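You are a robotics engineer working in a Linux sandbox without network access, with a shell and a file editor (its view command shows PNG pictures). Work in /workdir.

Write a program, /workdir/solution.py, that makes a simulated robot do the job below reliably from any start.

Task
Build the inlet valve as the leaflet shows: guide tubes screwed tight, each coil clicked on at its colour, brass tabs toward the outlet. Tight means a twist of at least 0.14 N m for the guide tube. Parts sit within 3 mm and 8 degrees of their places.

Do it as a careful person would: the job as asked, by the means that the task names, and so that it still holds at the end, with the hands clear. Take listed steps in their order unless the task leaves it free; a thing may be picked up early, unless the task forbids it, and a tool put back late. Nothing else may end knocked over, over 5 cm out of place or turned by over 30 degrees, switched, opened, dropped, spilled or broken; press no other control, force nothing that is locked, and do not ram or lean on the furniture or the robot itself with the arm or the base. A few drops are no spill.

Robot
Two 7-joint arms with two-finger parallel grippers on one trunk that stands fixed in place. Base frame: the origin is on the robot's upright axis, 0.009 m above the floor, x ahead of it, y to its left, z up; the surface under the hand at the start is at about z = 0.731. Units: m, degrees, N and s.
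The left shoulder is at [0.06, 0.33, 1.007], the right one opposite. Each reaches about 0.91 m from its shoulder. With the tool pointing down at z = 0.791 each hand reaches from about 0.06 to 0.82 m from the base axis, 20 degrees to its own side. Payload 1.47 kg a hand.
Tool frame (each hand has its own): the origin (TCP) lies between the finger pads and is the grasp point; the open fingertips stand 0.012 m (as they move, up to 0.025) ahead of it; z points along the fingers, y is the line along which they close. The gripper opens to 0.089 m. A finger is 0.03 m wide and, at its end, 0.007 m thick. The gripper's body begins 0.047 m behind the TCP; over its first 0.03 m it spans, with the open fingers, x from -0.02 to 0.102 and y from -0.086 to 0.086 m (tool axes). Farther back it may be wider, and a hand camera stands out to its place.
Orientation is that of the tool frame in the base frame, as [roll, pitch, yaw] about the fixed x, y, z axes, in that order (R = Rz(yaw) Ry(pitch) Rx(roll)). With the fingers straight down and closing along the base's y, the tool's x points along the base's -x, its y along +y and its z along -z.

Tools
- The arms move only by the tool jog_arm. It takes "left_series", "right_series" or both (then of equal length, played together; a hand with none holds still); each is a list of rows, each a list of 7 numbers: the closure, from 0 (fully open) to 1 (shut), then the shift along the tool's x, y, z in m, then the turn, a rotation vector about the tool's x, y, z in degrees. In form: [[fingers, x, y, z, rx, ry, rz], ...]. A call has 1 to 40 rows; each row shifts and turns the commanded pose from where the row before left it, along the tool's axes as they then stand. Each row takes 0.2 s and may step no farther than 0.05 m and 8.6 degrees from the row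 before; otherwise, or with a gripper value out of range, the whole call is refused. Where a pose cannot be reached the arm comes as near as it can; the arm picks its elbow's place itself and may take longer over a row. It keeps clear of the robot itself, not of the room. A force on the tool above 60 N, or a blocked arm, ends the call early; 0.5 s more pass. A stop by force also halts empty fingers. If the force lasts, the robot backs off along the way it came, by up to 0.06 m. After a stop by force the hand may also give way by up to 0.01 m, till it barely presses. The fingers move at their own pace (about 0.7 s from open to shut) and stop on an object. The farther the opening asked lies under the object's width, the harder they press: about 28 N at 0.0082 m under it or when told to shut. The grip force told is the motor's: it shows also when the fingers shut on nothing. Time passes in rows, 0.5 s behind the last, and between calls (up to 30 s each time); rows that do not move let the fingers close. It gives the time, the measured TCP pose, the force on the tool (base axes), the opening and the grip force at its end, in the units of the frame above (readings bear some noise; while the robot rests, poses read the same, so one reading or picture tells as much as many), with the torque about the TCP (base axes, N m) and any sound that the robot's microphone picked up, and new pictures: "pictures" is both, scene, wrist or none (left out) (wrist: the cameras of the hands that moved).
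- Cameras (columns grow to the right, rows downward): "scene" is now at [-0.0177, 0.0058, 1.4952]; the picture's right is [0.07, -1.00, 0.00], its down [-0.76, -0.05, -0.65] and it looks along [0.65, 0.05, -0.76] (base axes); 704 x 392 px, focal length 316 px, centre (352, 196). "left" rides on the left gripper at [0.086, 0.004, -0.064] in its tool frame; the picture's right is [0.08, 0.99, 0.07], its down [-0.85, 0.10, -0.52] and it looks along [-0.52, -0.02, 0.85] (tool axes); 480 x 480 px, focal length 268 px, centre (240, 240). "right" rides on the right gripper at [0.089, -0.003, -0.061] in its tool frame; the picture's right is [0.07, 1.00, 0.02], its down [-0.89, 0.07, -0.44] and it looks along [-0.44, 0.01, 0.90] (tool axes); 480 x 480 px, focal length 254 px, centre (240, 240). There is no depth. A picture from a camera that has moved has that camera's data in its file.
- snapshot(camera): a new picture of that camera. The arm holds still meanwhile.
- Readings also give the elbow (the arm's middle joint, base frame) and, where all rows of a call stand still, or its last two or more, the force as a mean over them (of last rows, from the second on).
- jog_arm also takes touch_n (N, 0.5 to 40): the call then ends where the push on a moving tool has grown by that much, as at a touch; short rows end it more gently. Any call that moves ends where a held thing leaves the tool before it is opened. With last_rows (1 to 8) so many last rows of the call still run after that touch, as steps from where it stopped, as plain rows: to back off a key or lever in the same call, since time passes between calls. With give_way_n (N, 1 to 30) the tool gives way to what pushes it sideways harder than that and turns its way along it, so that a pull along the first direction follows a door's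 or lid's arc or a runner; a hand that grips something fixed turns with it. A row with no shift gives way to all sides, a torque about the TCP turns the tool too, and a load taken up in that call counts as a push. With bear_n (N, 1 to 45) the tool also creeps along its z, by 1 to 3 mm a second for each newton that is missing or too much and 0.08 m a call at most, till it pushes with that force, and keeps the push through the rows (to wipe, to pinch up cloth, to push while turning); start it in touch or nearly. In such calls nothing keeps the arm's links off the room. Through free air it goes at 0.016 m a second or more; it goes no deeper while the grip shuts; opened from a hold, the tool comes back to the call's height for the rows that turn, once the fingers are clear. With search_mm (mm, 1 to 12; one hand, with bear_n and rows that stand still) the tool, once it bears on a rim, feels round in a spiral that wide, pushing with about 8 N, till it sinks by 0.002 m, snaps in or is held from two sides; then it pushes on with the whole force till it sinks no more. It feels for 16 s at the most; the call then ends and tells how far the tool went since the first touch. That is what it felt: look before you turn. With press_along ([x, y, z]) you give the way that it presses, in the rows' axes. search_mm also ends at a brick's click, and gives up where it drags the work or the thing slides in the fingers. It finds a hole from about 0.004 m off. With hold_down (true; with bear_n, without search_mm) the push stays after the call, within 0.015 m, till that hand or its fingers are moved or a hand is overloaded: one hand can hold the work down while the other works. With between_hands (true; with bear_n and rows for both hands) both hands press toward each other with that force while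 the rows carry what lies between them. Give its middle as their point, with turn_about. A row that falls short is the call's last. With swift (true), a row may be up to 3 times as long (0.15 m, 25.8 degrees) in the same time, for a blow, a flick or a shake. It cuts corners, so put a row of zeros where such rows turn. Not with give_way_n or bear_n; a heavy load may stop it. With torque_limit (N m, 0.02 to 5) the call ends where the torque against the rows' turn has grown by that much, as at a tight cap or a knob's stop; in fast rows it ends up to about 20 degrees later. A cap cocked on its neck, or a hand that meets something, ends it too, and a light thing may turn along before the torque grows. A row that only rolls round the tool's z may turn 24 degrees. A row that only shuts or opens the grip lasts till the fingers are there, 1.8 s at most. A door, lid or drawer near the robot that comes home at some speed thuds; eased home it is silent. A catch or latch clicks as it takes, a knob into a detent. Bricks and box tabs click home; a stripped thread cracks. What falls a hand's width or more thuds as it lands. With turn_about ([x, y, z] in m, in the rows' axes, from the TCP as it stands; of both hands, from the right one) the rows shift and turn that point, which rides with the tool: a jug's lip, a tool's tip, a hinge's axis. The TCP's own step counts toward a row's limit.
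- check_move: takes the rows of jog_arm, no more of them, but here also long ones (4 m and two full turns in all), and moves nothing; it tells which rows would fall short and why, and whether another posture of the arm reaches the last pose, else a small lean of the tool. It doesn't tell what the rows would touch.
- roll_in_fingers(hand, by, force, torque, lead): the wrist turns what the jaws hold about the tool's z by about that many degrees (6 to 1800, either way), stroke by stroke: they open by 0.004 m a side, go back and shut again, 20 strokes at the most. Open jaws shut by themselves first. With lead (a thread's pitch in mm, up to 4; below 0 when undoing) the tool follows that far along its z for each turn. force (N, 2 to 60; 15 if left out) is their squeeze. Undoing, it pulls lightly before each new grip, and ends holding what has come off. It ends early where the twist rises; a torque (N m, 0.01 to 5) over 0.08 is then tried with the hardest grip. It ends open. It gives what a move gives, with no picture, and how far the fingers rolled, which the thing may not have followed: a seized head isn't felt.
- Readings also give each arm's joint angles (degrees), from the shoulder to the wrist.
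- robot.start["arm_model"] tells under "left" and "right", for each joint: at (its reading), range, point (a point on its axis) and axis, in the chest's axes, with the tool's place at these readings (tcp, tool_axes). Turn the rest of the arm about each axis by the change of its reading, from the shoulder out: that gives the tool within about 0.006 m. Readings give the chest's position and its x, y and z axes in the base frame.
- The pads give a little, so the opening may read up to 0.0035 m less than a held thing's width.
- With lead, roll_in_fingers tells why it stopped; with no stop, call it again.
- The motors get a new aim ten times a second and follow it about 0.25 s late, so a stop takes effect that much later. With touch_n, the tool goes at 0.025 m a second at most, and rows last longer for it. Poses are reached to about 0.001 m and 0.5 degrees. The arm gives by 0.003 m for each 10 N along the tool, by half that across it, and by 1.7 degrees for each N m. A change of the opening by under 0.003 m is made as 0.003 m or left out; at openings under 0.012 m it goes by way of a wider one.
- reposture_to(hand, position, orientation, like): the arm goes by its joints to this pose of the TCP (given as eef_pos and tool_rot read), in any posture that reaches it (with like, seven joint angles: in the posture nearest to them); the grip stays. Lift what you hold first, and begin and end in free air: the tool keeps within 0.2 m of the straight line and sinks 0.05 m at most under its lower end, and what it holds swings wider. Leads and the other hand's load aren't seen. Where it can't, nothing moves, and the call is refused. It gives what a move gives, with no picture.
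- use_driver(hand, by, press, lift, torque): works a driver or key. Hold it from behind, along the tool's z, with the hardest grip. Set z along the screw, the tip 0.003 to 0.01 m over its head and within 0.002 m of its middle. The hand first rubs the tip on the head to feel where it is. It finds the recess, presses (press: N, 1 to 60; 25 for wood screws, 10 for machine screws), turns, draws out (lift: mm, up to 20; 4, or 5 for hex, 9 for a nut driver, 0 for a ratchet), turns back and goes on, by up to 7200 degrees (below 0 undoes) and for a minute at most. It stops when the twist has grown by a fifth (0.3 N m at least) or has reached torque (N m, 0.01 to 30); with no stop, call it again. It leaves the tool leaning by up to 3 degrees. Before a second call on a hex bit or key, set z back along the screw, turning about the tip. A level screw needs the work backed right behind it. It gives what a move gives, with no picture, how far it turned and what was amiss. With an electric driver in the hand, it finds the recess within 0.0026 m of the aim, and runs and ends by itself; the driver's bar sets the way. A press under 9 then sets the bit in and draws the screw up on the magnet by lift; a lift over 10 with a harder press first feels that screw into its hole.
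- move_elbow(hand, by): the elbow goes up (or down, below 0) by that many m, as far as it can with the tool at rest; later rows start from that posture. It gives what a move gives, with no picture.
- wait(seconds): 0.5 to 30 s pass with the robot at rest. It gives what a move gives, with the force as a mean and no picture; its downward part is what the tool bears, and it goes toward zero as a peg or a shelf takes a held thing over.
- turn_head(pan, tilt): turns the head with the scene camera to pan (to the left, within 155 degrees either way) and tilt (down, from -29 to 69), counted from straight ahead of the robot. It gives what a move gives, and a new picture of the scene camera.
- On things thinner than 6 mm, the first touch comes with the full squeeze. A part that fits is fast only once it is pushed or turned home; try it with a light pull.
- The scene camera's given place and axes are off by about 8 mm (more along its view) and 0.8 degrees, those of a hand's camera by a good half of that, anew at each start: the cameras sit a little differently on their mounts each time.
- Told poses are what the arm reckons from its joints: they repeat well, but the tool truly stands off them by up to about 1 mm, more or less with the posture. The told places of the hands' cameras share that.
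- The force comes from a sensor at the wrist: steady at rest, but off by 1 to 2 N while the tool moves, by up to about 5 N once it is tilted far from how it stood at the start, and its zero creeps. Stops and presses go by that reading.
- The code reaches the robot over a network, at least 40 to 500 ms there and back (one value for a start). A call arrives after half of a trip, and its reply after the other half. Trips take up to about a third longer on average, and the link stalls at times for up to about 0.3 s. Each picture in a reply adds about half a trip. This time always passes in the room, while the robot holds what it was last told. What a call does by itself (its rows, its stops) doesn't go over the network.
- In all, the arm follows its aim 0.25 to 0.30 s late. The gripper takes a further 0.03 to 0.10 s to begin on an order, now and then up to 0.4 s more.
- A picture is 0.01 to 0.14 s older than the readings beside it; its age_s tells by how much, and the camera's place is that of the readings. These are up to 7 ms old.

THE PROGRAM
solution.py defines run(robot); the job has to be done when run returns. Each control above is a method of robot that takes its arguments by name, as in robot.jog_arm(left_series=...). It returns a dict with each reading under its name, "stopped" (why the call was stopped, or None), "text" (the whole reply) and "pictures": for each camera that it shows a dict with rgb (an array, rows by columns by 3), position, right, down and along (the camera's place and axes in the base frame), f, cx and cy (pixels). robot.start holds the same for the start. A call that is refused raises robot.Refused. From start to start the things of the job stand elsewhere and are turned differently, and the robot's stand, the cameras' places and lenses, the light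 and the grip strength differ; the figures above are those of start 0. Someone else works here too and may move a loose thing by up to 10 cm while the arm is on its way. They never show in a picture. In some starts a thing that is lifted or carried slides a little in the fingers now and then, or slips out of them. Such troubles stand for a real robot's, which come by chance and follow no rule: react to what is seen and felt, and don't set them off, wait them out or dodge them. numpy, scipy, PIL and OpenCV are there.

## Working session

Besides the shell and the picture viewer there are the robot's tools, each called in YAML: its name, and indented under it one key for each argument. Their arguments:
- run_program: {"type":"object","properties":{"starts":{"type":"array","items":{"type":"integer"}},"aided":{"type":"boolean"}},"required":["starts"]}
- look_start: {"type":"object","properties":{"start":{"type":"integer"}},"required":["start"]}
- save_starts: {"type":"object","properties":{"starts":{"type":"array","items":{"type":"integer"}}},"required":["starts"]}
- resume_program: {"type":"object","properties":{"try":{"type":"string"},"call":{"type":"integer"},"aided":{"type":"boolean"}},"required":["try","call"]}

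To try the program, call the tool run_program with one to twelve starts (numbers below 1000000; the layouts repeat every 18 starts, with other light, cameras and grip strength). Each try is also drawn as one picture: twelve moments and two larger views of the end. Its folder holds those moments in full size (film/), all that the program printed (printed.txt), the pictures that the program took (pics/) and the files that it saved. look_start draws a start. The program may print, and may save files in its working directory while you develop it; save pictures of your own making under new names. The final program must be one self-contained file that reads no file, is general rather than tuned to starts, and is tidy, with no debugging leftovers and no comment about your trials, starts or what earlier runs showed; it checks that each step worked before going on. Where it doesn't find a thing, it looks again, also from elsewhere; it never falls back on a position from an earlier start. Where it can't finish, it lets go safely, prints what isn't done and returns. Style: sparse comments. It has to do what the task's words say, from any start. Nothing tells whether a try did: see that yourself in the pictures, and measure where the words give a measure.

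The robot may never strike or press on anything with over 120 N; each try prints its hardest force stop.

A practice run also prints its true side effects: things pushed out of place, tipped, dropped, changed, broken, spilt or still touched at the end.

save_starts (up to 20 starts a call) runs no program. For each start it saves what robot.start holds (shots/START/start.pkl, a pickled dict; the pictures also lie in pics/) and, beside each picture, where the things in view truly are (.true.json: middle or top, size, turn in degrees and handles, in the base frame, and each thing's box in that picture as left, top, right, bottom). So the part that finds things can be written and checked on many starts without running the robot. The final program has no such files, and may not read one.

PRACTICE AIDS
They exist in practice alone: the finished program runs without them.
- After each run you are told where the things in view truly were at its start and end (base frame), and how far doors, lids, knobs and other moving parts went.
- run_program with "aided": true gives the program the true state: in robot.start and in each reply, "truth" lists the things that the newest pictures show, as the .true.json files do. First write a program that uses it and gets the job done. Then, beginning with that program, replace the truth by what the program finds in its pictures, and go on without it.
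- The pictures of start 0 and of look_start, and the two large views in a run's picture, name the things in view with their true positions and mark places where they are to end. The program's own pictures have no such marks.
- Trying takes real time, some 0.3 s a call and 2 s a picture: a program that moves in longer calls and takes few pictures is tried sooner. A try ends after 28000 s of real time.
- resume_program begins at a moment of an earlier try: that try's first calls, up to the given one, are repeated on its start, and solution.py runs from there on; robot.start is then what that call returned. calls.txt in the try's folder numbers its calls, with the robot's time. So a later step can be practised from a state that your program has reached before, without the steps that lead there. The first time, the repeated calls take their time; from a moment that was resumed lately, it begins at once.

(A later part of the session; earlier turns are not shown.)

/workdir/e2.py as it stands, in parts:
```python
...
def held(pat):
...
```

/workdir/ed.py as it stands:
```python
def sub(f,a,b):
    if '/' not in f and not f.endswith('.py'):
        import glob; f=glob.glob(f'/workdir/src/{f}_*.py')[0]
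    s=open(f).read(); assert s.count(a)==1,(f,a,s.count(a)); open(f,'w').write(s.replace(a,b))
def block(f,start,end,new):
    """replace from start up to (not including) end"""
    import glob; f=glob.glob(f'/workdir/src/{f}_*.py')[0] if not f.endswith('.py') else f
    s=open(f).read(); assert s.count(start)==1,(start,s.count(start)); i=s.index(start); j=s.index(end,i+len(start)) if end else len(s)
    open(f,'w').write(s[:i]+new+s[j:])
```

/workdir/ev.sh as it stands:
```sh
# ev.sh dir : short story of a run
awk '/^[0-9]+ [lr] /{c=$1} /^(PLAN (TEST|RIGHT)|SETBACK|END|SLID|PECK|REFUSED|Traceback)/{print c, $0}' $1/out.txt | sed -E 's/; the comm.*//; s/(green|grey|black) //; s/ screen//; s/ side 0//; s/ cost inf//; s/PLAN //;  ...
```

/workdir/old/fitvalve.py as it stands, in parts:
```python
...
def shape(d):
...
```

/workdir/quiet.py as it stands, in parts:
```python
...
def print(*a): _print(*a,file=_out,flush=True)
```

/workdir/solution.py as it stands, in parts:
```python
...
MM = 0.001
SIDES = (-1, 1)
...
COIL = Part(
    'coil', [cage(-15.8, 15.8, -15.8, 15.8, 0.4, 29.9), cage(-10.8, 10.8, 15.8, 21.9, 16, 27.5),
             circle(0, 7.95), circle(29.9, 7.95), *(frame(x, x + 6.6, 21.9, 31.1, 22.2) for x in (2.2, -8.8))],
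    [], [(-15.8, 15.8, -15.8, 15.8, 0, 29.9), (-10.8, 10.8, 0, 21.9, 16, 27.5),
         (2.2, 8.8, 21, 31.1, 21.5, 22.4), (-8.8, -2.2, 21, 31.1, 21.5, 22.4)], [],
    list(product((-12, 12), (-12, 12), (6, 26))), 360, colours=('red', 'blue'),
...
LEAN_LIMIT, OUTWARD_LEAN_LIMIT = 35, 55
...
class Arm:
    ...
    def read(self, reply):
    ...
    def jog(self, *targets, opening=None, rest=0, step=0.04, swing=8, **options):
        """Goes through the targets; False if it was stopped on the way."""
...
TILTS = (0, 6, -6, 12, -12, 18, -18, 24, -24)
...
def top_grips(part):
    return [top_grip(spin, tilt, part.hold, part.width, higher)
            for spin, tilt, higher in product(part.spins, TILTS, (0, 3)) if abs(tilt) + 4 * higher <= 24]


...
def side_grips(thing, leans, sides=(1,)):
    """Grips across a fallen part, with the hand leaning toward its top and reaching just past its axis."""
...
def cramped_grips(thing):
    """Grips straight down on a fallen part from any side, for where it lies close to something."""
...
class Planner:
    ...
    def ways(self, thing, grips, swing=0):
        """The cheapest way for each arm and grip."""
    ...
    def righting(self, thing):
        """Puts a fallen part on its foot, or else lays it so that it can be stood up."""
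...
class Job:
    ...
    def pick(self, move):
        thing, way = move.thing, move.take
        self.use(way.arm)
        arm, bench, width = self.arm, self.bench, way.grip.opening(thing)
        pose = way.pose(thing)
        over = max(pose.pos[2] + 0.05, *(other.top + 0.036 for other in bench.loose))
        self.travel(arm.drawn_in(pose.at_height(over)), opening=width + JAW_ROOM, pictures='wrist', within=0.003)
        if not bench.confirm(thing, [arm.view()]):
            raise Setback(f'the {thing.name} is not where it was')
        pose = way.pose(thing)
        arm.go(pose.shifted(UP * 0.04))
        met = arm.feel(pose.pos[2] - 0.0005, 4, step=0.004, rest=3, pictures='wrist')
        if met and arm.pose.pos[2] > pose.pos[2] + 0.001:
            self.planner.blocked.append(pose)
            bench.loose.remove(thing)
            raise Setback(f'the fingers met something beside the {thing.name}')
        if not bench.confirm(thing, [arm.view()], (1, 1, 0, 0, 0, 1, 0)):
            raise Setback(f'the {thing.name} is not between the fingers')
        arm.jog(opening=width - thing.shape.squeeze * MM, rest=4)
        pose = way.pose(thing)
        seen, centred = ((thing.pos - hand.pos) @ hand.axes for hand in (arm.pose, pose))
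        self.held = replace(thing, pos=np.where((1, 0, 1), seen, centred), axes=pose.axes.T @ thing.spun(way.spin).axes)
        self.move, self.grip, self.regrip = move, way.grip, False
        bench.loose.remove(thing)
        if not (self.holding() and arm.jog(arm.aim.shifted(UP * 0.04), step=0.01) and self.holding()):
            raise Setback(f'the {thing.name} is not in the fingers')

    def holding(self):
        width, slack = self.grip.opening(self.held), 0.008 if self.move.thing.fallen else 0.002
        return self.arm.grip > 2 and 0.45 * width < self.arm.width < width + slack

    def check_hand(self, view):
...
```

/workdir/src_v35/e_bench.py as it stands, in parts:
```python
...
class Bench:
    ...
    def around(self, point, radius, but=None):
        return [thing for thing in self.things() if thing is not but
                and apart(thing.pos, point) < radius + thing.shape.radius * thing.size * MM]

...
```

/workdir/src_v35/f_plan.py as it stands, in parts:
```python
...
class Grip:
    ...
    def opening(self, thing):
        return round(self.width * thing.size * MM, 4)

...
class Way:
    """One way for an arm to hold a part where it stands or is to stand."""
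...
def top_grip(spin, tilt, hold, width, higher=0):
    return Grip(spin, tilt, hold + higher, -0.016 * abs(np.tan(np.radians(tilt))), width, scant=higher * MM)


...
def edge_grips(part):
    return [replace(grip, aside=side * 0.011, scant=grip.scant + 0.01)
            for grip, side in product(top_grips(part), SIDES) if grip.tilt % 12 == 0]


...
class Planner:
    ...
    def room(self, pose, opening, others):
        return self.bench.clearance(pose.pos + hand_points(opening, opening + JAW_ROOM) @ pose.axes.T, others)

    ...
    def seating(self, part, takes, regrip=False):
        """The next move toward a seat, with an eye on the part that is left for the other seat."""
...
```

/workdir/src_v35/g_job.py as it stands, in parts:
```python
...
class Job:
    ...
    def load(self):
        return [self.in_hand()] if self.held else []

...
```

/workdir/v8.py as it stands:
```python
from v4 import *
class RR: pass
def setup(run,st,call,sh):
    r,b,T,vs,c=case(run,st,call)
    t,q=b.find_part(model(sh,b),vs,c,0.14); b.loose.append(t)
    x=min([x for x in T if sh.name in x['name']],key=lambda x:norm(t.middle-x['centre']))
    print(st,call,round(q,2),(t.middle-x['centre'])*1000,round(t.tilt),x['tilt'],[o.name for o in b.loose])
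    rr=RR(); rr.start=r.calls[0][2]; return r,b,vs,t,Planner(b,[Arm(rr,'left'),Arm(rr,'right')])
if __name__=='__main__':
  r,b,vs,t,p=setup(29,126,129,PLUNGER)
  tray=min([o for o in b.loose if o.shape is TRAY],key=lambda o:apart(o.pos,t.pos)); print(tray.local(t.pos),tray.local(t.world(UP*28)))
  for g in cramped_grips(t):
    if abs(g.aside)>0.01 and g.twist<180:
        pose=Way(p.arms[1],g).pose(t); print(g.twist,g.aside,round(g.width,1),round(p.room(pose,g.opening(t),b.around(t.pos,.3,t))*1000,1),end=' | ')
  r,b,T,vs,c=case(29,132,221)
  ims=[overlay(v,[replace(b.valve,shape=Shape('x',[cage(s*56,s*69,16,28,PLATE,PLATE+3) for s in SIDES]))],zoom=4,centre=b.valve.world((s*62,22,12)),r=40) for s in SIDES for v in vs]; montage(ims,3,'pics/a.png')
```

```bash
cd /workdir && python3 - <<'E' 2>&1 | cut -c1-230
import pickle,numpy as np
D=pickle.load(open('runs/035_start158/log.pkl','rb'))
print({k:type(v) for k,v in D.items()})
L=[v for v in D.values() if isinstance(v,list) and len(v)>200][0]
for i in list(range(168,176))+list(range(200,207))+list(range(233,240))+list(range(245,252)):
    c=L[i]; r=c[2]
    if 'right_eef_pos' in r:
        print(i,c[0],len(c[1].get('right_series',[])),np.round(r['right_eef_pos'],4),np.round(r['right_tool_rot'],0),r['right_contact_force'],r['right_grip_width'],r['right_grasp_force'],r['stopped'])
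E
cat src/b_parts.py | sed -n 1,112p | cut -c1-150
```

```text
{'calls': <class 'list'>, 'events': <class 'list'>, 'cal': <class 'dict'>}
168 jog_arm 19 [ 0.5711 -0.2903  0.8504] [180.   0.   4.] [-0.3, -0.5, 0.1] 0.089 0.1 None
169 jog_arm 19 [ 0.6089 -0.3175  0.8499] [180.  -0. 104.] [-0.3, -0.2, 0.0] 0.089 0.0 None
170 jog_arm 20 [ 0.6046 -0.2881  0.838 ] [180. -22.  18.] [-0.4, -0.5, 0.0] 0.0259 0.0 None
171 jog_arm 5 [ 0.6041 -0.2869  0.8188] [180. -22.  19.] [-0.4, -0.5, 0.1] 0.0259 0.1 None
172 jog_arm 14 [ 0.6045 -0.2868  0.7782] [180. -22.  19.] [-0.6, -0.6, -0.1] 0.0259 0.0 None
173 jog_arm 4 [ 0.6047 -0.2871  0.7786] [180. -22.  19.] [0.4, -1.2, 1.1] 0.0109 0.5 None
174 jog_arm 7 [ 0.6046 -0.2871  0.8789] [180. -22.  19.] [-0.2, -0.5, 0.0] 0.0109 0.0 None
175 jog_arm 20 [ 0.6118 -0.3165  0.9051] [-180.   -0.  105.] [-0.8, -0.4, 0.1] 0.089 0.0 None
200 jog_arm 19 [ 0.5709 -0.291   0.8497] [-180.   -0.    4.] [-0.6, -0.1, -0.2] 0.089 0.1 None
201 jog_arm 19 [ 0.6081 -0.3178  0.8497] [180.   0. 104.] [-0.9, -0.1, 0.0] 0.089 0.0 None
202 jog_arm 20 [ 0.6036 -0.2874  0.8386] [180. -22.  18.] [-0.4, -0.3, -0.2] 0.0259 0.0 None
203 jog_arm 5 [ 0.6043 -0.2871  0.8183] [-180.  -22.   18.] [-0.5, -0.4, -0.3] 0.0259 0.0 None
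204 jog_arm 14 [ 0.604  -0.2868  0.7781] [-180.  -22.   18.] [-0.4, -0.2, -0.1] 0.0259 0.1 None
205 jog_arm 4 [ 0.6041 -0.2869  0.7783] [-180.  -22.   18.] [-0.2, -0.5, 0.4] 0.0109 0.2 None
206 jog_arm 7 [ 0.6036 -0.2868  0.8783] [-180.  -22.   18.] [-0.7, -0.3, 0.0] 0.0109 0.0 None
233 jog_arm 19 [ 0.6084 -0.3168  0.8495] [-180.   -0.  105.] [-0.9, -0.5, 0.1] 0.089 0.1 None
234 move_elbow 0 [ 0.6085 -0.3168  0.8495] [-180.   -0.  105.] [-0.9, -0.6, 0.1] 0.089 0.1 None
235 jog_arm 20 [ 0.6032 -0.2864  0.8387] [180. -22.  20.] [-0.4, -0.3, 0.2] 0.0259 0.1 None
236 jog_arm 5 [ 0.6034 -0.2862  0.8186] [180. -22.  21.] [-0.7, -0.3, 0.1] 0.0259 0.1 None
237 jog_arm 14 [ 0.603  -0.2861  0.7783] [180. -22.  21.] [-0.6, -0.3, 0.1] 0.0259 0.0 None
238 jog_arm 4 [ 0.6034 -0.2866  0.7791] [180. -22.  22.] [0.2, -0.8, 1.4] 0.0109 0.4 None
239 jog_arm 7 [ 0.6033 -0.2866  0.8783] [180. -22.  22.] [-0.5, -0.5, 0.1] 0.0109 0.0 None
245 jog_arm 19 [ 0.6081 -0.3114  0.8489] [-180.   -0.  105.] [-1.0, -0.3, 0.0] 0.089 0.1 None
246 move_elbow 0 [ 0.6081 -0.3115  0.8489] [-180.   -0.  105.] [-0.8, -0.3, 0.2] 0.089 0.0 None
247 jog_arm 21 [ 0.6045 -0.2862  0.8386] [180. -22.  12.] [-0.9, -0.2, 0.1] 0.0256 0.1 None
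248 jog_arm 6 [ 0.6043 -0.2861  0.8198] [180. -22.  19.] [-0.8, -0.3, 0.3] 0.0256 0.0 None
249 jog_arm 14 [ 0.6047 -0.2867  0.779 ] [180. -22.  19.] [-0.8, -0.1, 0.3] 0.0256 0.0 None
250 jog_arm 4 [ 0.6047 -0.2867  0.779 ] [180. -22.  19.] [-0.7, 0.0, 0.3] 0.0102 0.2 None
251 jog_arm 7 [ 0.6041 -0.2862  0.8784] [180. -22.  19.] [-0.8, 0.0, 0.2] 0.0102 0.0 None


# ---- The valve and its parts; their common scale is measured by the cameras ----

@dataclass(eq=False)
class Part(Shape):
    colours: tuple = ('', '')
    width: float = 0  # between the jaws
    squeeze: float = 0  # how far the jaws are driven under that width
    hold: float = 0  # height of the fingertips over its foot
    spins: tuple = (0,)  # headings of the tool on it
    seat: tuple = ()  # y and z of its foot on the valve
    rest: float = 0  # how much higher it stands until it is screwed or clicked
    entry: float = 0  # how far it goes down after it first meets the valve
    stopover: float = 8  # the cost of setting it down on the way
    contrast: float = 1  # how well its edges show
    falls: tuple = ()  # spin and tilt of the ways it can lie
    waist: float = 0  # where it is taken then, from its foot


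TRACK, BOSS, INLET, PLATE = 39, 22, -36, 10.4
TRAY_FLOOR, HOLDER = 3.8, -45


def valve_shape():
    edges, rounds = [], []
    blocks = [*walls(85, 70, PLATE - 2), (-40, 40, 11, 33, 0, 28), (-9, 9, 30, 70, 0, 27),
              (-72, 72, 14, 30, 0, 15)]
    for x in (-TRACK, TRACK):
        for y, floor, top, outer, inner in ((BOSS, 40, 47, 18.55, 13.2), (INLET, 25, 35.1, 13.55, 9.9)):
            edges += [circle(top, outer, x, y), circle(top, inner, x, y)]
            rounds += [(x, y, 0, floor, outer, 0), (x, y, 0, top, outer, inner)]
        label = (x - 21.75, x + 21.75, -66.7, -53.2)
        edges.append(frame(*label, PLATE, 2))
        blocks += [(x - 9, x + 9, INLET, BOSS, 0, 24), (*label, 0, PLATE - 2)]
    return Shape('valve body', edges, rounds, blocks, period=360, floor=(85, 70, PLATE))


def tray_shape():
    holder = (-8.9, 8.9, HOLDER - 8.9, HOLDER + 8.9, TRAY_FLOOR, 13.7)
    edges = [cage(*holder), frame(-5, 5, HOLDER - 5, HOLDER + 5, 13.7)]
    for s, (x, y) in product(SIDES, ((99.9, 89.9), (97.3, 87.3))):
        edges += [line((-88, s * y, 13.5), (88, s * y, 13.5), 4), line((s * x, -78, 13.5), (s * x, 78, 13.5), 4)]
    return Shape('tray', edges, blocks=[holder, *walls(100, 90, 13.5)], period=360, floor=(100, 90, TRAY_FLOOR))


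VALVE, TRAY = valve_shape(), tray_shape()
LEAFLET = Shape('leaflet', [frame(-200, 200, 0, 283, 0, 8)], blocks=[(-200, 200, 0, 283, -60, 0)], period=360)

FILTER = Part(
    'filter screen', [circle(10, 9.5), circle(1.5, 9.3), circle(0, 7.7), cage(-6.7, 6.7, -1.75, 1.75, 10, 23.8)],
    [(0, 0, 0, 2, 7.7, 0), (0, 0, 1.5, 10, 9.5, 0)], [(-6.7, 6.7, -1.75, 1.75, 9, 23.8)], [(2, 10, 9.5)],
    [(x, 0, z) for x in (-3, 0, 3) for z in (16, 20)], 180, colours=('green', 'green'),
    width=4, squeeze=4, hold=12.5, seat=(INLET, 25), entry=10,
    falls=((90, 118), (0, 101), *product(range(0, 180, 30), [90])), waist=4)
DIAPHRAGM = Part(
    'diaphragm', [circle(0.5, 12.6), circle(2.5, 12.6), circle(2.5, 7.65), circle(19.1, 7.65), circle(19.1, 4.75)],
    [(0, 0, 0, 2.5, 12.6, 0), (0, 0, 0, 7, 7.65, 0), (0, 0, 0, 19.1, 7.65, 4.75)], [], [(2.5, 19, 7.65)],
    circle(2, 10.3)[::4, :3], 0, colours=('black', 'black'),
    width=15, squeeze=8, hold=9.5, seat=(BOSS, 40), entry=7, falls=[(0, 107)], waist=12)
PLUNGER = Part(
    'plunger', [circle(28, 3.33), circle(0, 3.33)], [(0, 0, 0, 26.5, 4.4, 0)], [], [(1.5, 26.5, 4.4)],
    width=9, squeeze=4, hold=15, seat=(BOSS, 48.8), entry=10.3, stopover=25, contrast=0.6,
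    falls=[(0, 90)], waist=19)
TUBE = Part(
    'guide tube', [circle(0.4, 22.8), circle(12, 22.8), circle(12, 11.4), circle(21.8, 11.4), circle(55.9, 6)],
    [(0, 0, 0, 12, 22.8, 0), (0, 0, 0, 21.8, 11.4, 0), (0, 0, 0, 54, 7.5, 0)], [],
    [(0, 12, 22.8), (12, 22, 11.4), (22, 54, 7.5)],
    [*circle(8, 16)[::12, :3], (0, 0, 30), (0, 0, 40), (0, 0, 50)], 0, colours=('grey', 'grey'),
    width=22.8, squeeze=6, hold=14.5, seat=(BOSS, 41), entry=29.5, rest=4.8, falls=((0, 110), (0, 90)), waist=35)
COIL = Part(
    'coil', [cage(-15.8, 15.8, -15.8, 15.8, 0.4, 29.9), cage(-10.8, 10.8, 15.8, 21.9, 16, 27.5),
             circle(0, 7.95), circle(29.9, 7.95), *(frame(x, x + 6.6, 21.9, 31.1, 22.2) for x in (2.2, -8.8))],
    [], [(-15.8, 15.8, -15.8, 15.8, 0, 29.9), (-10.8, 10.8, 0, 21.9, 16, 27.5),
         (2.2, 8.8, 21, 31.1, 21.5, 22.4), (-8.8, -2.2, 21, 31.1, 21.5, 22.4)], [],
    list(product((-12, 12), (-12, 12), (6, 26))), 360, colours=('red', 'blue'),
    width=32, squeeze=10, hold=12, spins=(90, 270), seat=(BOSS, 63), entry=33, rest=1.3,
    falls=((0, 90), (90, 90), (180, 90), (270, 55), (90, 180)), waist=12)
COIL_TABS = replace(COIL, edges=[COIL.edges[COIL.edges[:, 1] > 22.5]])
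STEPS = (FILTER, DIAPHRAGM, PLUNGER, TUBE, COIL)


# ---- The hand ----

FULL_OPENING = 0.089
FINGER_STEPS = ((0, 17, 7), (17, 38, 11), (38, 50, 20), (50, 60, 30), (60, 72, 40))
HAND_BODY = ((-20, 20, -50, 50, -77, -47), (20, 104, -30, 30, -100, -46),
             (-45, 45, -55, 55, -160, -77), (-60, 60, -60, 60, -300, -160), (-125, -60, -60, 60, -300, -200))


def fingertip(opening):
    """How far the fingertips stand ahead of the TCP."""
    return np.sqrt(0.055 ** 2 - (opening / 2 - 0.009) ** 2) - 0.030


def fingers(opening):
    gap, tip = opening / 2 / MM, fingertip(opening) / MM
    return Shape('fingers', blocks=[(-16, 16, *sorted((s * gap, s * (gap + thick))), tip - high, tip - low)
                                    for s in SIDES for low, high, thick in FINGER_STEPS])


def finger_outline(opening):
    gap, tip, edges = opening / 2 / MM, fingertip(opening) / MM - 1.9, []
    for s in SIDES:
        pad, back = (-14.3, s * gap, tip + 0.9), (15.8, s * (gap + 6.8), tip)
        edges += [line(pad, np.add(pad, (28.6, 0, 0))), line(pad, np.add(pad, (0, 0, -30))),
                  line(back, np.add(back, (0, -s * 5, 0)), 0.7), line(back, np.add(back, (0, 0, -13)), 1)]
    return Shape('fingers', edges)


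@lru_cache(64)
def hand_points(*openings):
```

```bash
cd /workdir && python3 - <<'E'
from ed import *
sub('g',"""        arm.jog(opening=width - thing.shape.squeeze * MM, rest=4)
        pose = way.pose(thing)
""","""        arm.jog(opening=width - thing.shape.squeeze * MM, rest=4)
        if thing.fallen and arm.grip < 5:  # it may have turned square to the jaws
            arm.jog(opening=(thing.shape.width - thing.shape.squeeze) * MM, rest=4)
        pose = way.pose(thing)
""")
sub('g',"""        return self.arm.grip > 2 and 0.45 * width < self.arm.width < width + slack
""","""        return self.arm.grip > 2 and 0.45 * min(width, self.held.shape.width * MM) < self.arm.width < width + slack
""")
E
awk 'length>120' src/*.py | head; cat test_drop2.py | head -50; cat src/*.py test_drop2.py wrap.py > solution.py; python3 -c "import ast;ast.parse(open('/workdir/solution.py').read())"
```

```text
def run(robot):
    job = Job(robot)
    real = robot.jog_arm
    rng = np.random.default_rng(int(robot.start['left_eef_pos'][0] * 1e6) + int(robot.start['pictures']['scene']['rgb'].sum()))
    plan = {p: int(rng.integers(0, 2)) for p in STEPS}
    def _jog_arm(**kw):
        key = [k for k in kw if k.endswith('series')][0]; rows = kw[key]
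        if job.held and 'insert' in _who() and len(rows) > 9 and kw.get('pictures'):
            plan[job.held.shape] -= 1
            if plan[job.held.shape] == -1:
                k = int(rng.integers(0, 4)); w = job.grip.opening(job.held) + 0.012
                _log('PLAN TEST', job.held.name, k, len(rows) - 4)
                for r in rows[k:]: r[0] = 1 - w / FULL_OPENING
                r = real(**{key: rows[:k + 2]}); job.arm.opening = w
                return dict(r, stopped='dropped for the test')
        return real(**kw)
    robot.jog_arm = _jog_arm
    job.work()
    job.finish()
```

run_program:
  starts: [158,160,162,149]
  aided: true

```text
start 158: the program ran to its end; ended at 1226 s after 331 calls; force stops 0; side effects: none; picture: runs/036_start158/film.png
truly, at the start (base frame, m): inlet valve body middle [0.616, 0.019, 0.768], turned -115.0 degrees; diaphragm middle [0.673, 0.291, 0.759], turned 88.0 degrees; plunger middle [0.678, 0.22, 0.763], turned 111.0 degrees; filter screen middle [0.673, 0.195, 0.761], turned -67.0 degrees; diaphragm middle [0.642, -0.193, 0.759], turned 64.0 degrees; plunger middle [0.621, -0.288, 0.763], turned 43.0 degrees; filter screen middle [0.606, -0.316, 0.761], turned -116.0 degrees; guide tube middle [0.75, 0.273, 0.776], turned -15.0 degrees; red coil middle [0.711, -0.325, 0.764], turned 17.0 degrees; guide tube middle [0.718, -0.207, 0.776], turned -83.0 degrees; blue coil middle [0.749, 0.186, 0.764], turned -149.0 degrees; beige parts tray middle [0.673, -0.264, 0.752], turned -89.0 degrees
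truly, at the end (base frame, m): inlet valve body middle [0.616, 0.017, 0.768], turned -116.0 degrees; filter screen middle [0.568, -0.001, 0.781], turned -116.0 degrees; filter screen middle [0.602, 0.067, 0.781], turned -116.0 degrees; guide tube middle [0.652, 0.042, 0.812], turned 138.0 degrees; red coil middle [0.658, 0.039, 0.821], turned -116.0 degrees; guide tube middle [0.619, -0.025, 0.812], turned 107.0 degrees; blue coil middle [0.625, -0.029, 0.821], turned -116.0 degrees; beige parts tray middle [0.673, -0.264, 0.752], turned -89.0 degrees; white parts tray middle [0.703, 0.235, 0.752], turned -87.0 degrees

start 160: the program ran to its end; ended at 1467 s after 411 calls; force stops 0; side effects: none; picture: runs/036_start160/film.png
truly, at the start (base frame, m): inlet valve body middle [0.67, 0.185, 0.771], turned -52.0 degrees; diaphragm middle [0.592, 0.438, 0.761], turned 75.0 degrees; plunger middle [0.595, 0.394, 0.765], turned 56.0 degrees; filter screen middle [0.611, 0.354, 0.763], turned -116.0 degrees; diaphragm middle [0.666, 0.014, 0.761], turned -155.0 degrees; plunger middle [0.691, -0.052, 0.765], turned 71.0 degrees; filter screen middle [0.666, -0.132, 0.763], turned 69.0 degrees; guide tube middle [0.645, 0.48, 0.779], turned -3.0 degrees; red coil middle [0.76, -0.097, 0.766], turned 99.0 degrees; guide tube middle [0.756, -0.036, 0.779], turned -48.0 degrees; blue coil middle [0.69, 0.42, 0.766], turned 143.0 degrees; white parts tray middle [0.648, 0.43, 0.754], turned -58.0 degrees
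truly, at the end (base frame, m): inlet valve body middle [0.67, 0.185, 0.771], turned -52.0 degrees; filter screen middle [0.666, 0.131, 0.784], turned 128.0 degrees; filter screen middle [0.617, 0.193, 0.784], turned -52.0 degrees; guide tube middle [0.663, 0.23, 0.817], turned 10.0 degrees; red coil middle [0.669, 0.234, 0.826], turned -52.0 degrees; guide tube middle [0.711, 0.167, 0.817], turned 8.0 degrees; blue coil middle [0.717, 0.172, 0.826], turned -52.0 degrees; white parts tray middle [0.648, 0.43, 0.754], turned -58.0 degrees; beige parts tray middle [0.722, -0.069, 0.754], turned -89.0 degrees

start 162: the program ran to its end; ended at 1462 s after 400 calls; force stops 0; side effects: none; picture: runs/036_start162/film.png
truly, at the start (base frame, m): inlet valve body middle [0.606, 0.064, 0.755], turned -100.0 degrees; diaphragm middle [0.627, 0.433, 0.745], turned -179.0 degrees; plunger middle [0.582, 0.373, 0.749], turned 21.0 degrees; filter screen middle [0.615, 0.307, 0.747], turned 84.0 degrees; diaphragm middle [0.592, -0.145, 0.745], turned -34.0 degrees; plunger middle [0.563, -0.2, 0.749], turned 34.0 degrees; filter screen middle [0.577, -0.257, 0.747], turned 93.0 degrees; guide tube middle [0.69, 0.415, 0.764], turned -147.0 degrees; red coil middle [0.69, -0.238, 0.75], turned -148.0 degrees; guide tube middle [0.642, -0.132, 0.764], turned 168.0 degrees; blue coil middle [0.707, 0.323, 0.75], turned 119.0 degrees; beige parts tray middle [0.637, -0.182, 0.738], turned -79.0 degrees
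truly, at the end (base frame, m): inlet valve body middle [0.606, 0.065, 0.755], turned -100.0 degrees; filter screen middle [0.562, 0.031, 0.769], turned -100.0 degrees; filter screen middle [0.576, 0.111, 0.769], turned 80.0 degrees; guide tube middle [0.635, 0.101, 0.802], turned -173.0 degrees; red coil middle [0.643, 0.099, 0.812], turned -100.0 degrees; guide tube middle [0.621, 0.021, 0.802], turned -169.0 degrees; blue coil middle [0.629, 0.02, 0.812], turned -100.0 degrees; white parts tray middle [0.649, 0.383, 0.738], turned -90.0 degrees; beige parts tray middle [0.637, -0.182, 0.738], turned -79.0 degrees

start 149: the program ran to its end; ended at 2192 s after 541 calls; force stops 0; side effects: none; picture: runs/036_start149/film.png
truly, at the start (base frame, m): inlet valve body middle [0.636, 0.025, 0.758], turned -107.0 degrees; diaphragm middle [0.603, 0.295, 0.748], turned 166.0 degrees; plunger middle [0.581, 0.272, 0.752], turned -164.0 degrees; filter screen middle [0.578, 0.21, 0.75], turned -25.0 degrees; diaphragm middle [0.587, -0.186, 0.748], turned -33.0 degrees; plunger middle [0.58, -0.234, 0.752], turned -50.0 degrees; filter screen middle [0.604, -0.299, 0.75], turned 91.0 degrees; guide tube middle [0.677, 0.283, 0.767], turned 118.0 degrees; red coil middle [0.675, 0.195, 0.753], turned 62.0 degrees; guide tube middle [0.663, -0.173, 0.767], turned -121.0 degrees; blue coil middle [0.658, -0.299, 0.753], turned 29.0 degrees; beige parts tray middle [0.63, -0.25, 0.741], turned -86.0 degrees; white parts tray middle [0.64, 0.255, 0.741], turned -87.0 degrees; valve leaflet middle [0.934, -0.044, 0.865], turned -86.0 degrees
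truly, at the end (base frame, m): inlet valve body middle [0.636, 0.025, 0.758], turned -107.0 degrees; filter screen middle [0.589, -0.002, 0.772], turned -107.0 degrees; guide tube middle [0.669, 0.056, 0.804], turned -101.0 degrees; red coil middle [0.528, -0.021, 0.754], turned 169.0 degrees; guide tube middle [0.645, -0.02, 0.804], turned -140.0 degrees; blue coil middle [0.653, -0.022, 0.814], turned -107.0 degrees; beige parts tray middle [0.63, -0.25, 0.741], turned -86.0 degrees; white parts tray middle [0.64, 0.254, 0.741], turned -87.0 degrees
Giving up: no way to get at the red coil.
Not done: the coil on the HOT side.
```

```bash
cd /workdir; for s in 158 149; do echo == $s; bash ev.sh runs/036_start$s 2>&1 | cut -c1-200 | tail -32; done; rm -f pics/a.png; python3 -c "
from PIL import Image
import glob
fs=sorted(glob.glob('runs/036_start149/pics/*.png'))[-6:]
W=Image.new('RGB',(480*3,480*2))
for i,f in enumerate(fs): W.paste(Image.open(f),(480*(i%3),480*(i//3)))
W.save('pics/a.png')
"
```

```text
== 158
38 TEST filter 0 13
72 TEST diaphragm 1 10
122 TEST plunger 1 10
130 RIGHT plunger right tilt -72 scant 5 lean 18@-73 > 18@-61 ptilt 90>90
150 RIGHT plunger left tilt -35 scant 5 lean 55@22 > 35@-38 ptilt 90>0
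180 ! the guide tube is not where it was
233 TEST guide tube 2 9
288 TEST blue coil 2 10
331 END [] 212 MB
== 149
37 TEST filter 2 14
45 RIGHT filter left tilt -119 scant 3 lean 0@-64 > 0@0 ptilt 119>119
61 RIGHT filter left tilt -64 scant 3 lean 55@4 > 35@-39 ptilt 119>29
79 ! the filter is not between the fingers
102 ! the filter is not in the fingers
110 RIGHT filter right tilt -114 scant 3 lean 24@-56 > 24@0 ptilt 90>90
126 RIGHT filter right tilt -35 scant 0 lean 55@-0 > 35@-19 ptilt 90>0
167 TEST diaphragm 3 10
184 PECK diaphragm [-0.5 -0.1 20.7]
191 PECK diaphragm [-0.3 0.1 20.1]
199 PECK diaphragm [0.9 -1.1 14.7]
206 PECK diaphragm [-1.0 0.5 20.8]
211 PECK diaphragm [0.3 0.9 21.2]
218 PECK diaphragm [-0.5 -0.7 20.3]
218 ! the diaphragm does not go into its seat
245 TEST plunger 3 8
279 TEST guide tube 3 7
287 RIGHT guide tube right tilt -111 scant 0 lean 0@81 > 0@-0 ptilt 111>111
306 RIGHT guide tube right tilt -54 scant 0 lean 55@-3 > 35@-20 ptilt 109>19
467 TEST red coil 1 14
475 ! no way to get at the red coil
483 ! no way to get at the red coil
490 ! no way to get at the red coil
497 ! no way to get at the red coil
504 ! no way to get at the red coil
511 ! no way to get at the red coil
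518 ! no way to get at the red coil
525 ! no way to get at the red coil
532 ! no way to get at the red coil
539 ! no way to get at the red coil
541 END [('coil', -1)] 213 MB
```

View /workdir/pics/a.png

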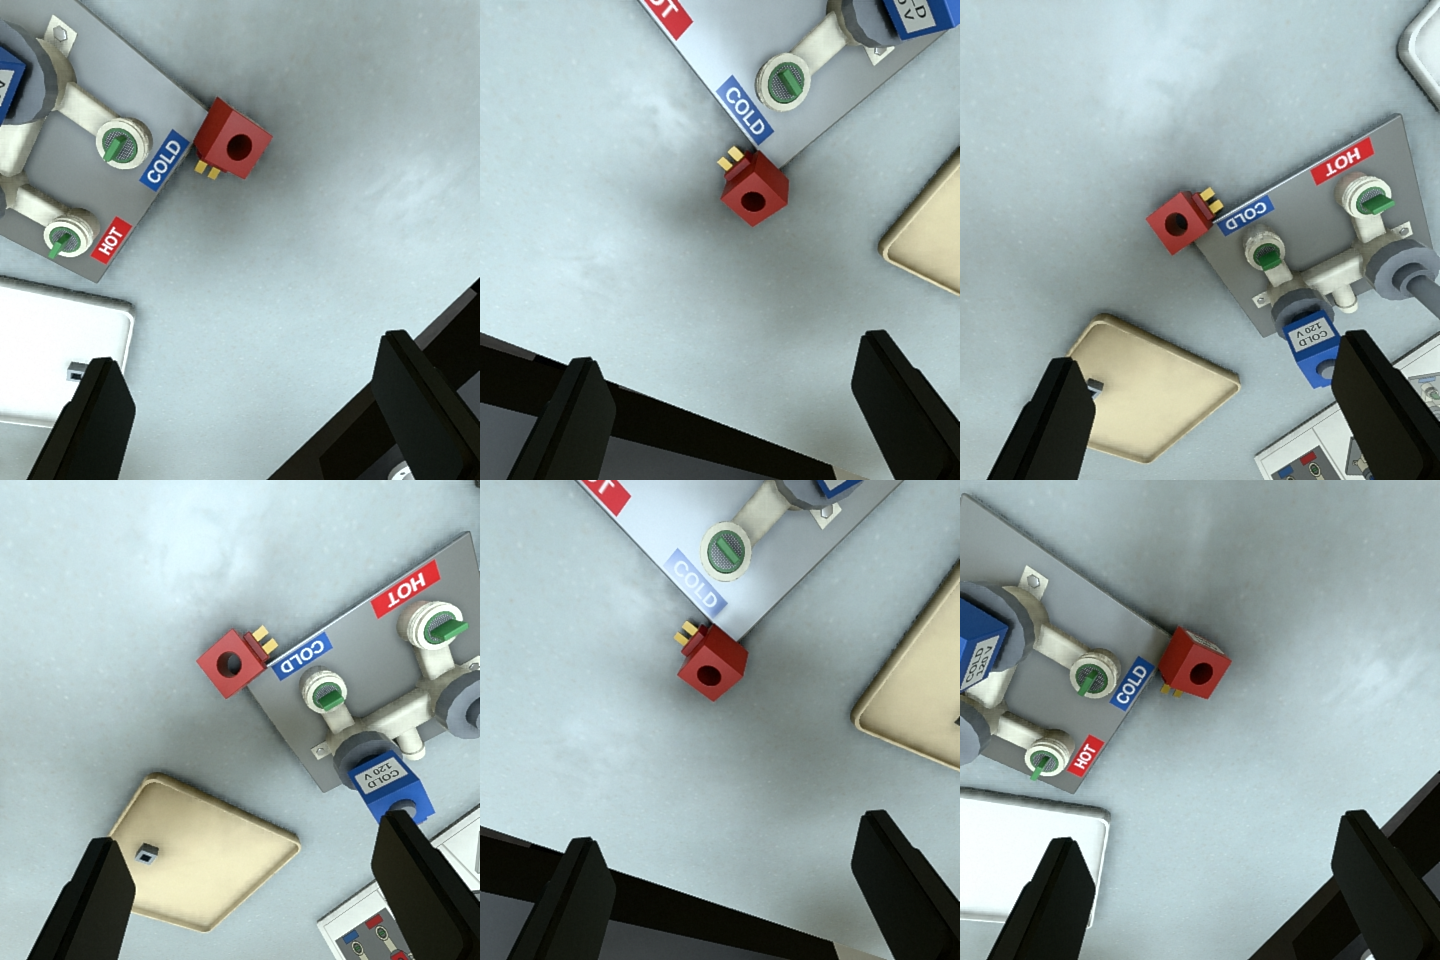

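```bash
cd /workdir && cat src/*.py > solution.py && cp solution.py final_v2.py && rm -rf src_v36 && cp -r src src_v36 && python3 -c "import solution; print('ok')" && grep -nE "truth|pickle|open\(|_log|TEST" solution.py | head
```

```text
ok
```

run_program:
  starts: [174,175]

```text
start 174: the program ran to its end; ended at 823 s after 261 calls; force stops 0; side effects: none; picture: runs/037_start174/film.png
truly, at the start (base frame, m): inlet valve body middle [0.622, 0.035, 0.76], turned -120.0 degrees; diaphragm middle [0.587, 0.368, 0.75], turned 9.0 degrees; plunger middle [0.598, 0.276, 0.755], turned 112.0 degrees; filter screen middle [0.582, 0.229, 0.753], turned -169.0 degrees; diaphragm middle [0.58, -0.17, 0.75], turned -7.0 degrees; plunger middle [0.565, -0.264, 0.755], turned 107.0 degrees; filter screen middle [0.537, -0.292, 0.753], turned -141.0 degrees; guide tube middle [0.678, 0.354, 0.768], turned 17.0 degrees; red coil middle [0.661, 0.222, 0.756], turned 10.0 degrees; guide tube middle [0.663, -0.233, 0.768], turned -28.0 degrees; blue coil middle [0.631, -0.305, 0.756], turned -114.0 degrees; beige parts tray middle [0.618, -0.248, 0.744], turned -101.0 degrees; white parts tray middle [0.639, 0.292, 0.744], turned -100.0 degrees
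truly, at the end (base frame, m): inlet valve body middle [0.621, 0.036, 0.76], turned -120.0 degrees; filter screen middle [0.571, 0.02, 0.773], turned 60.0 degrees; filter screen middle [0.61, 0.087, 0.773], turned -120.0 degrees; guide tube middle [0.659, 0.058, 0.805], turned 142.0 degrees; red coil middle [0.665, 0.055, 0.814], turned -120.0 degrees; guide tube middle [0.621, -0.008, 0.805], turned 141.0 degrees; blue coil middle [0.627, -0.012, 0.814], turned -120.0 degrees; beige parts tray middle [0.618, -0.248, 0.744], turned -101.0 degrees; white parts tray middle [0.639, 0.292, 0.744], turned -100.0 degrees

start 175: the program ran to its end; ended at 1007 s after 307 calls; force stops 0; side effects: none; picture: runs/037_start175/film.png
truly, at the start (base frame, m): inlet valve body middle [0.69, -0.008, 0.755], turned -102.0 degrees; diaphragm middle [0.613, 0.307, 0.745], turned -16.0 degrees; plunger middle [0.603, 0.26, 0.75], turned 46.0 degrees; filter screen middle [0.57, 0.17, 0.748], turned -15.0 degrees; diaphragm middle [0.646, -0.284, 0.745], turned -169.0 degrees; plunger middle [0.675, -0.279, 0.75], turned -49.0 degrees; filter screen middle [0.712, -0.36, 0.748], turned -50.0 degrees; guide tube middle [0.705, 0.277, 0.763], turned -174.0 degrees; red coil middle [0.672, 0.203, 0.75], turned -165.0 degrees; guide tube middle [0.715, -0.235, 0.763], turned -156.0 degrees; blue coil middle [0.782, -0.276, 0.75], turned 37.0 degrees; beige parts tray middle [0.714, -0.28, 0.739], turned -55.0 degrees; white parts tray middle [0.648, 0.229, 0.739], turned -100.0 degrees
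truly, at the end (base frame, m): inlet valve body middle [0.69, -0.009, 0.755], turned -103.0 degrees; filter screen middle [0.665, 0.034, 0.767], turned -102.0 degrees; filter screen middle [0.649, -0.038, 0.767], turned 77.0 degrees; guide tube middle [0.718, 0.022, 0.797], turned -24.0 degrees; red coil middle [0.725, 0.021, 0.806], turned -103.0 degrees; guide tube middle [0.702, -0.049, 0.797], turned 24.0 degrees; blue coil middle [0.709, -0.051, 0.806], turned -103.0 degrees; white parts tray middle [0.648, 0.229, 0.739], turned -100.0 degrees; beige parts tray middle [0.714, -0.28, 0.739], turned -55.0 degrees
```

```bash
cd /workdir; cmp solution.py final_v2.py && echo same; cat v4.py | head -50 | cut -c1-220; cat > v19.py <<'E'
from v8 import *
r,b,vs,t,p=setup(36,149,467,COIL)
print(t.tilt,t.fallen,t.pos,b.table)
for name,gr in (('slant',side_grips(t,[min(OUTWARD_LEAN_LIMIT,t.tilt-LEAN_LIMIT)])),('side',side_grips(t,TILTS,SIDES)),('cramp',cramped_grips(t)),('top',top_grips(COIL))):
    gr=list(gr); w=p.ways(t,gr); print(name,len(gr),len(w))
try: print(p.righting(t))
except Exception as e: print('ERR',e)
E
timeout 400 python3 v19.py 2>&1 | cut -c1-250 | tail -12
```

```text
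same
from dev import *
def truth_bench(r,call,skip):
    """bench from the truth at that call, without the part nearest to skip"""
    for k,w,t,q,V in r.events:
        if V[-1][0]>call: break
        if t and t[0]=='valve body' and k=='sup' and q>.35: valve=unpack(t)
    b=Bench(valve); b.hot_side=-1; b.spilt=True
    loose={}
    for k,w,t,q,V in r.events:
        if V[-1][0]>call: break
        t=unpack(t)
        if t and q>.4 and t.shape not in(VALVE,LEAFLET) and 'take_stock' in w and 'knocked' not in w and 'askew' not in w and not t.fallen:
            loose[t.name,np.sign(t.pos[1]-valve.pos[1])]=t
    T=[x for x in r.calls[call][2]['truth']]
    keep=[]
    for t in loose.values():
        c=t.world((0,7.5*(t.shape is COIL),t.shape.height/2))
        if any(t.shape.name in x['name'] and norm(c-x['centre'])<0.005 and x['tilt']<3 for x in T): keep.append(t)
    b.loose=keep; return b,T
if __name__=='__main__':
  ims=[]
  for run,st,call,name in ((26,124,134,'guide tube'),(26,124,222,'guide tube'),(26,136,150,'guide tube'),(26,136,230,'guide tube'),(26,136,428,'plunger'),(26,136,465,'plunger'),(26,133,251,'plunger'),(26,133,255,'plunger
    r=Run(run,st); b,T=truth_bench(r,call,name)
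    I=[i for i in range(call-6,call+1) if r.calls[i][2].get('pictures')][-3:]
    vs=[r.view(i) for i in I]; c=np.mean([v.hand.pos for v in vs],0)
    out=[]
    for sh,col in ((FILTER,'green'),(PLUNGER,''),(TUBE,'grey'),(COIL,'red'),(COIL,'blue'),(DIAPHRAGM,'black')):
        t0=time.time(); t,q=b.find_part(Thing(sh,np.zeros(3),size=b.valve.size,colour=col),vs,c,0.14)
        if sh.name==name:
            x=min([x for x in T if name in x['name']],key=lambda x:norm(t.middle-x['centre']))
            print(st,call,sh.name,round(q,2),(t.middle-x['centre'])*1000,round(t.tilt),x['tilt'],round(time.time()-t0,1),end=' | ')
            ims.append(overlay(vs[1],[t],zoom=3,centre=t.middle,r=50))
        else: out.append(f'{sh.name[:3]} {q:.2f}')
    print(*out,flush=True)
  montage(ims,5,'pics/a.png')
def case(run,st,call):
    r=Run(run,st); b,T=truth_bench(r,call,'')
    for part,side in product(STEPS,SIDES):
        s=b.seat(part,side)
        if any(part.name in x['name'] and apart(s.pos,np.array(x['centre']))<0.004 for x in T):
            b.mounted.append((part,side))
            if part.rest: b.fastened.append((part,side))
    I=[i for i in range(call-8,call+1) if not isinstance(r.calls[i][2],str) and r.calls[i][2].get('pictures')][-3:]
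    vs=[r.view(i) for i in I]; return r,b,T,vs,np.mean([v.hand.pos for v in vs],0)
def model(sh,b,col=None): return Thing(sh,np.zeros(3),size=b.valve.size,colour=col or sh.colours[0])
       [ 0.  ,  0.  ,  1.  ]]), size=np.float64(1.0213824380305123), colour='red'), take=Way(arm=<dev.Arm object at 0x7f44da9a8c20>, grip=Grip(spin=0, tilt=np.float64(-0.08882081700311478), hold=12, bite=np.float64(0.0), width=np.float64(46.900000000
       [-15.8 ,  12.79,   0.4 ,   0.  ,  -1.  ,   0.  ],
       [-15.8 ,  11.29,   0.4 ,   0.  ,  -1.  ,   0.  ],
       ...,
       [ -3.85,  31.1 ,  22.2 ,  -1.  ,   0.  ,   0.  ],
       [ -5.5 ,  31.1 ,  22.2 ,  -1.  ,   0.  ,   0.  ],
       [ -7.15,  31.1 ,  22.2 ,  -1.  ,   0.  ,   0.  ]], shape=(430, 6)), rounds=[], blocks=array([[-15.8,  15.8, -15.8,  15.8,   0. ,  29.9],
       [-10.8,  10.8,   0. ,  21.9,  16. ,  27.5],
       [  2.2,   8.8,  21. ,  31.1,  21.5,  22.4],
       [ -8.8,  -2.2,  21. ,  31.1,  21.5,  22.4]]), flanks=[], spots=[(-12, -12, 6), (-12, -12, 26), (-12, 12, 6), (-12, 12, 26), (12, -12, 6), (12, -12, 26), (12, 12, 6), (12, 12, 26)], period=360, floor=(), colours=('red', 'blue'), width=32, squee
       [-0.93,  0.38,  0.  ],
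       [ 0.  ,  0.  ,  1.  ]]), size=np.float64(1.0213824380305123), colour='red'), spin=0, cost=inf, side=0)
```

```bash
cd /workdir && cat > v19.py <<'E'
from v8 import *
r,b,vs,t,p=setup(36,149,475,COIL)
print(t.tilt,t.fallen,t.pos,b.table)
for name,gr in (('side',side_grips(t,TILTS,SIDES)),('top',top_grips(COIL)),('edge',edge_grips(COIL))):
    gr=list(gr); w=p.ways(t,gr); print(name,len(gr),len(w))
for hi in (0,3,6,9):
    g=top_grip(90,0,COIL.hold,COIL.width,hi); pose=Way(p.arms[1],g).pose(t)
    print(hi,p.room(pose,g.opening(t),b.around(t.pos,.13,t))*1000)
try:
    m=p.seating(COIL,{t:p.ways(t,top_grips(COIL))}); print('OK',m.side,m.take.grip,m.cost)
except Exception as e: print('ERR',e)
E
timeout 500 python3 v19.py 2>&1 | cut -c1-250 | tail -14
```

```text
149 475 0.73 [-1.42 -7.01  0.69] 158 158 ['tray', 'tray', 'red coil']
158.26639544975117 True [ 0.52 -0.03  0.77] 0.7337682575310521
side 108 136
top 28 0
edge 32 0
0 -308.3907774853334
3 -311.2371115776363
6 -314.0834456699393
9 -316.92977976224233
ERR no way to get at the red coil
```

```bash
cd /workdir; cmp solution.py final_v2.py && echo "clean build in place"
```

```text
clean build in place
```

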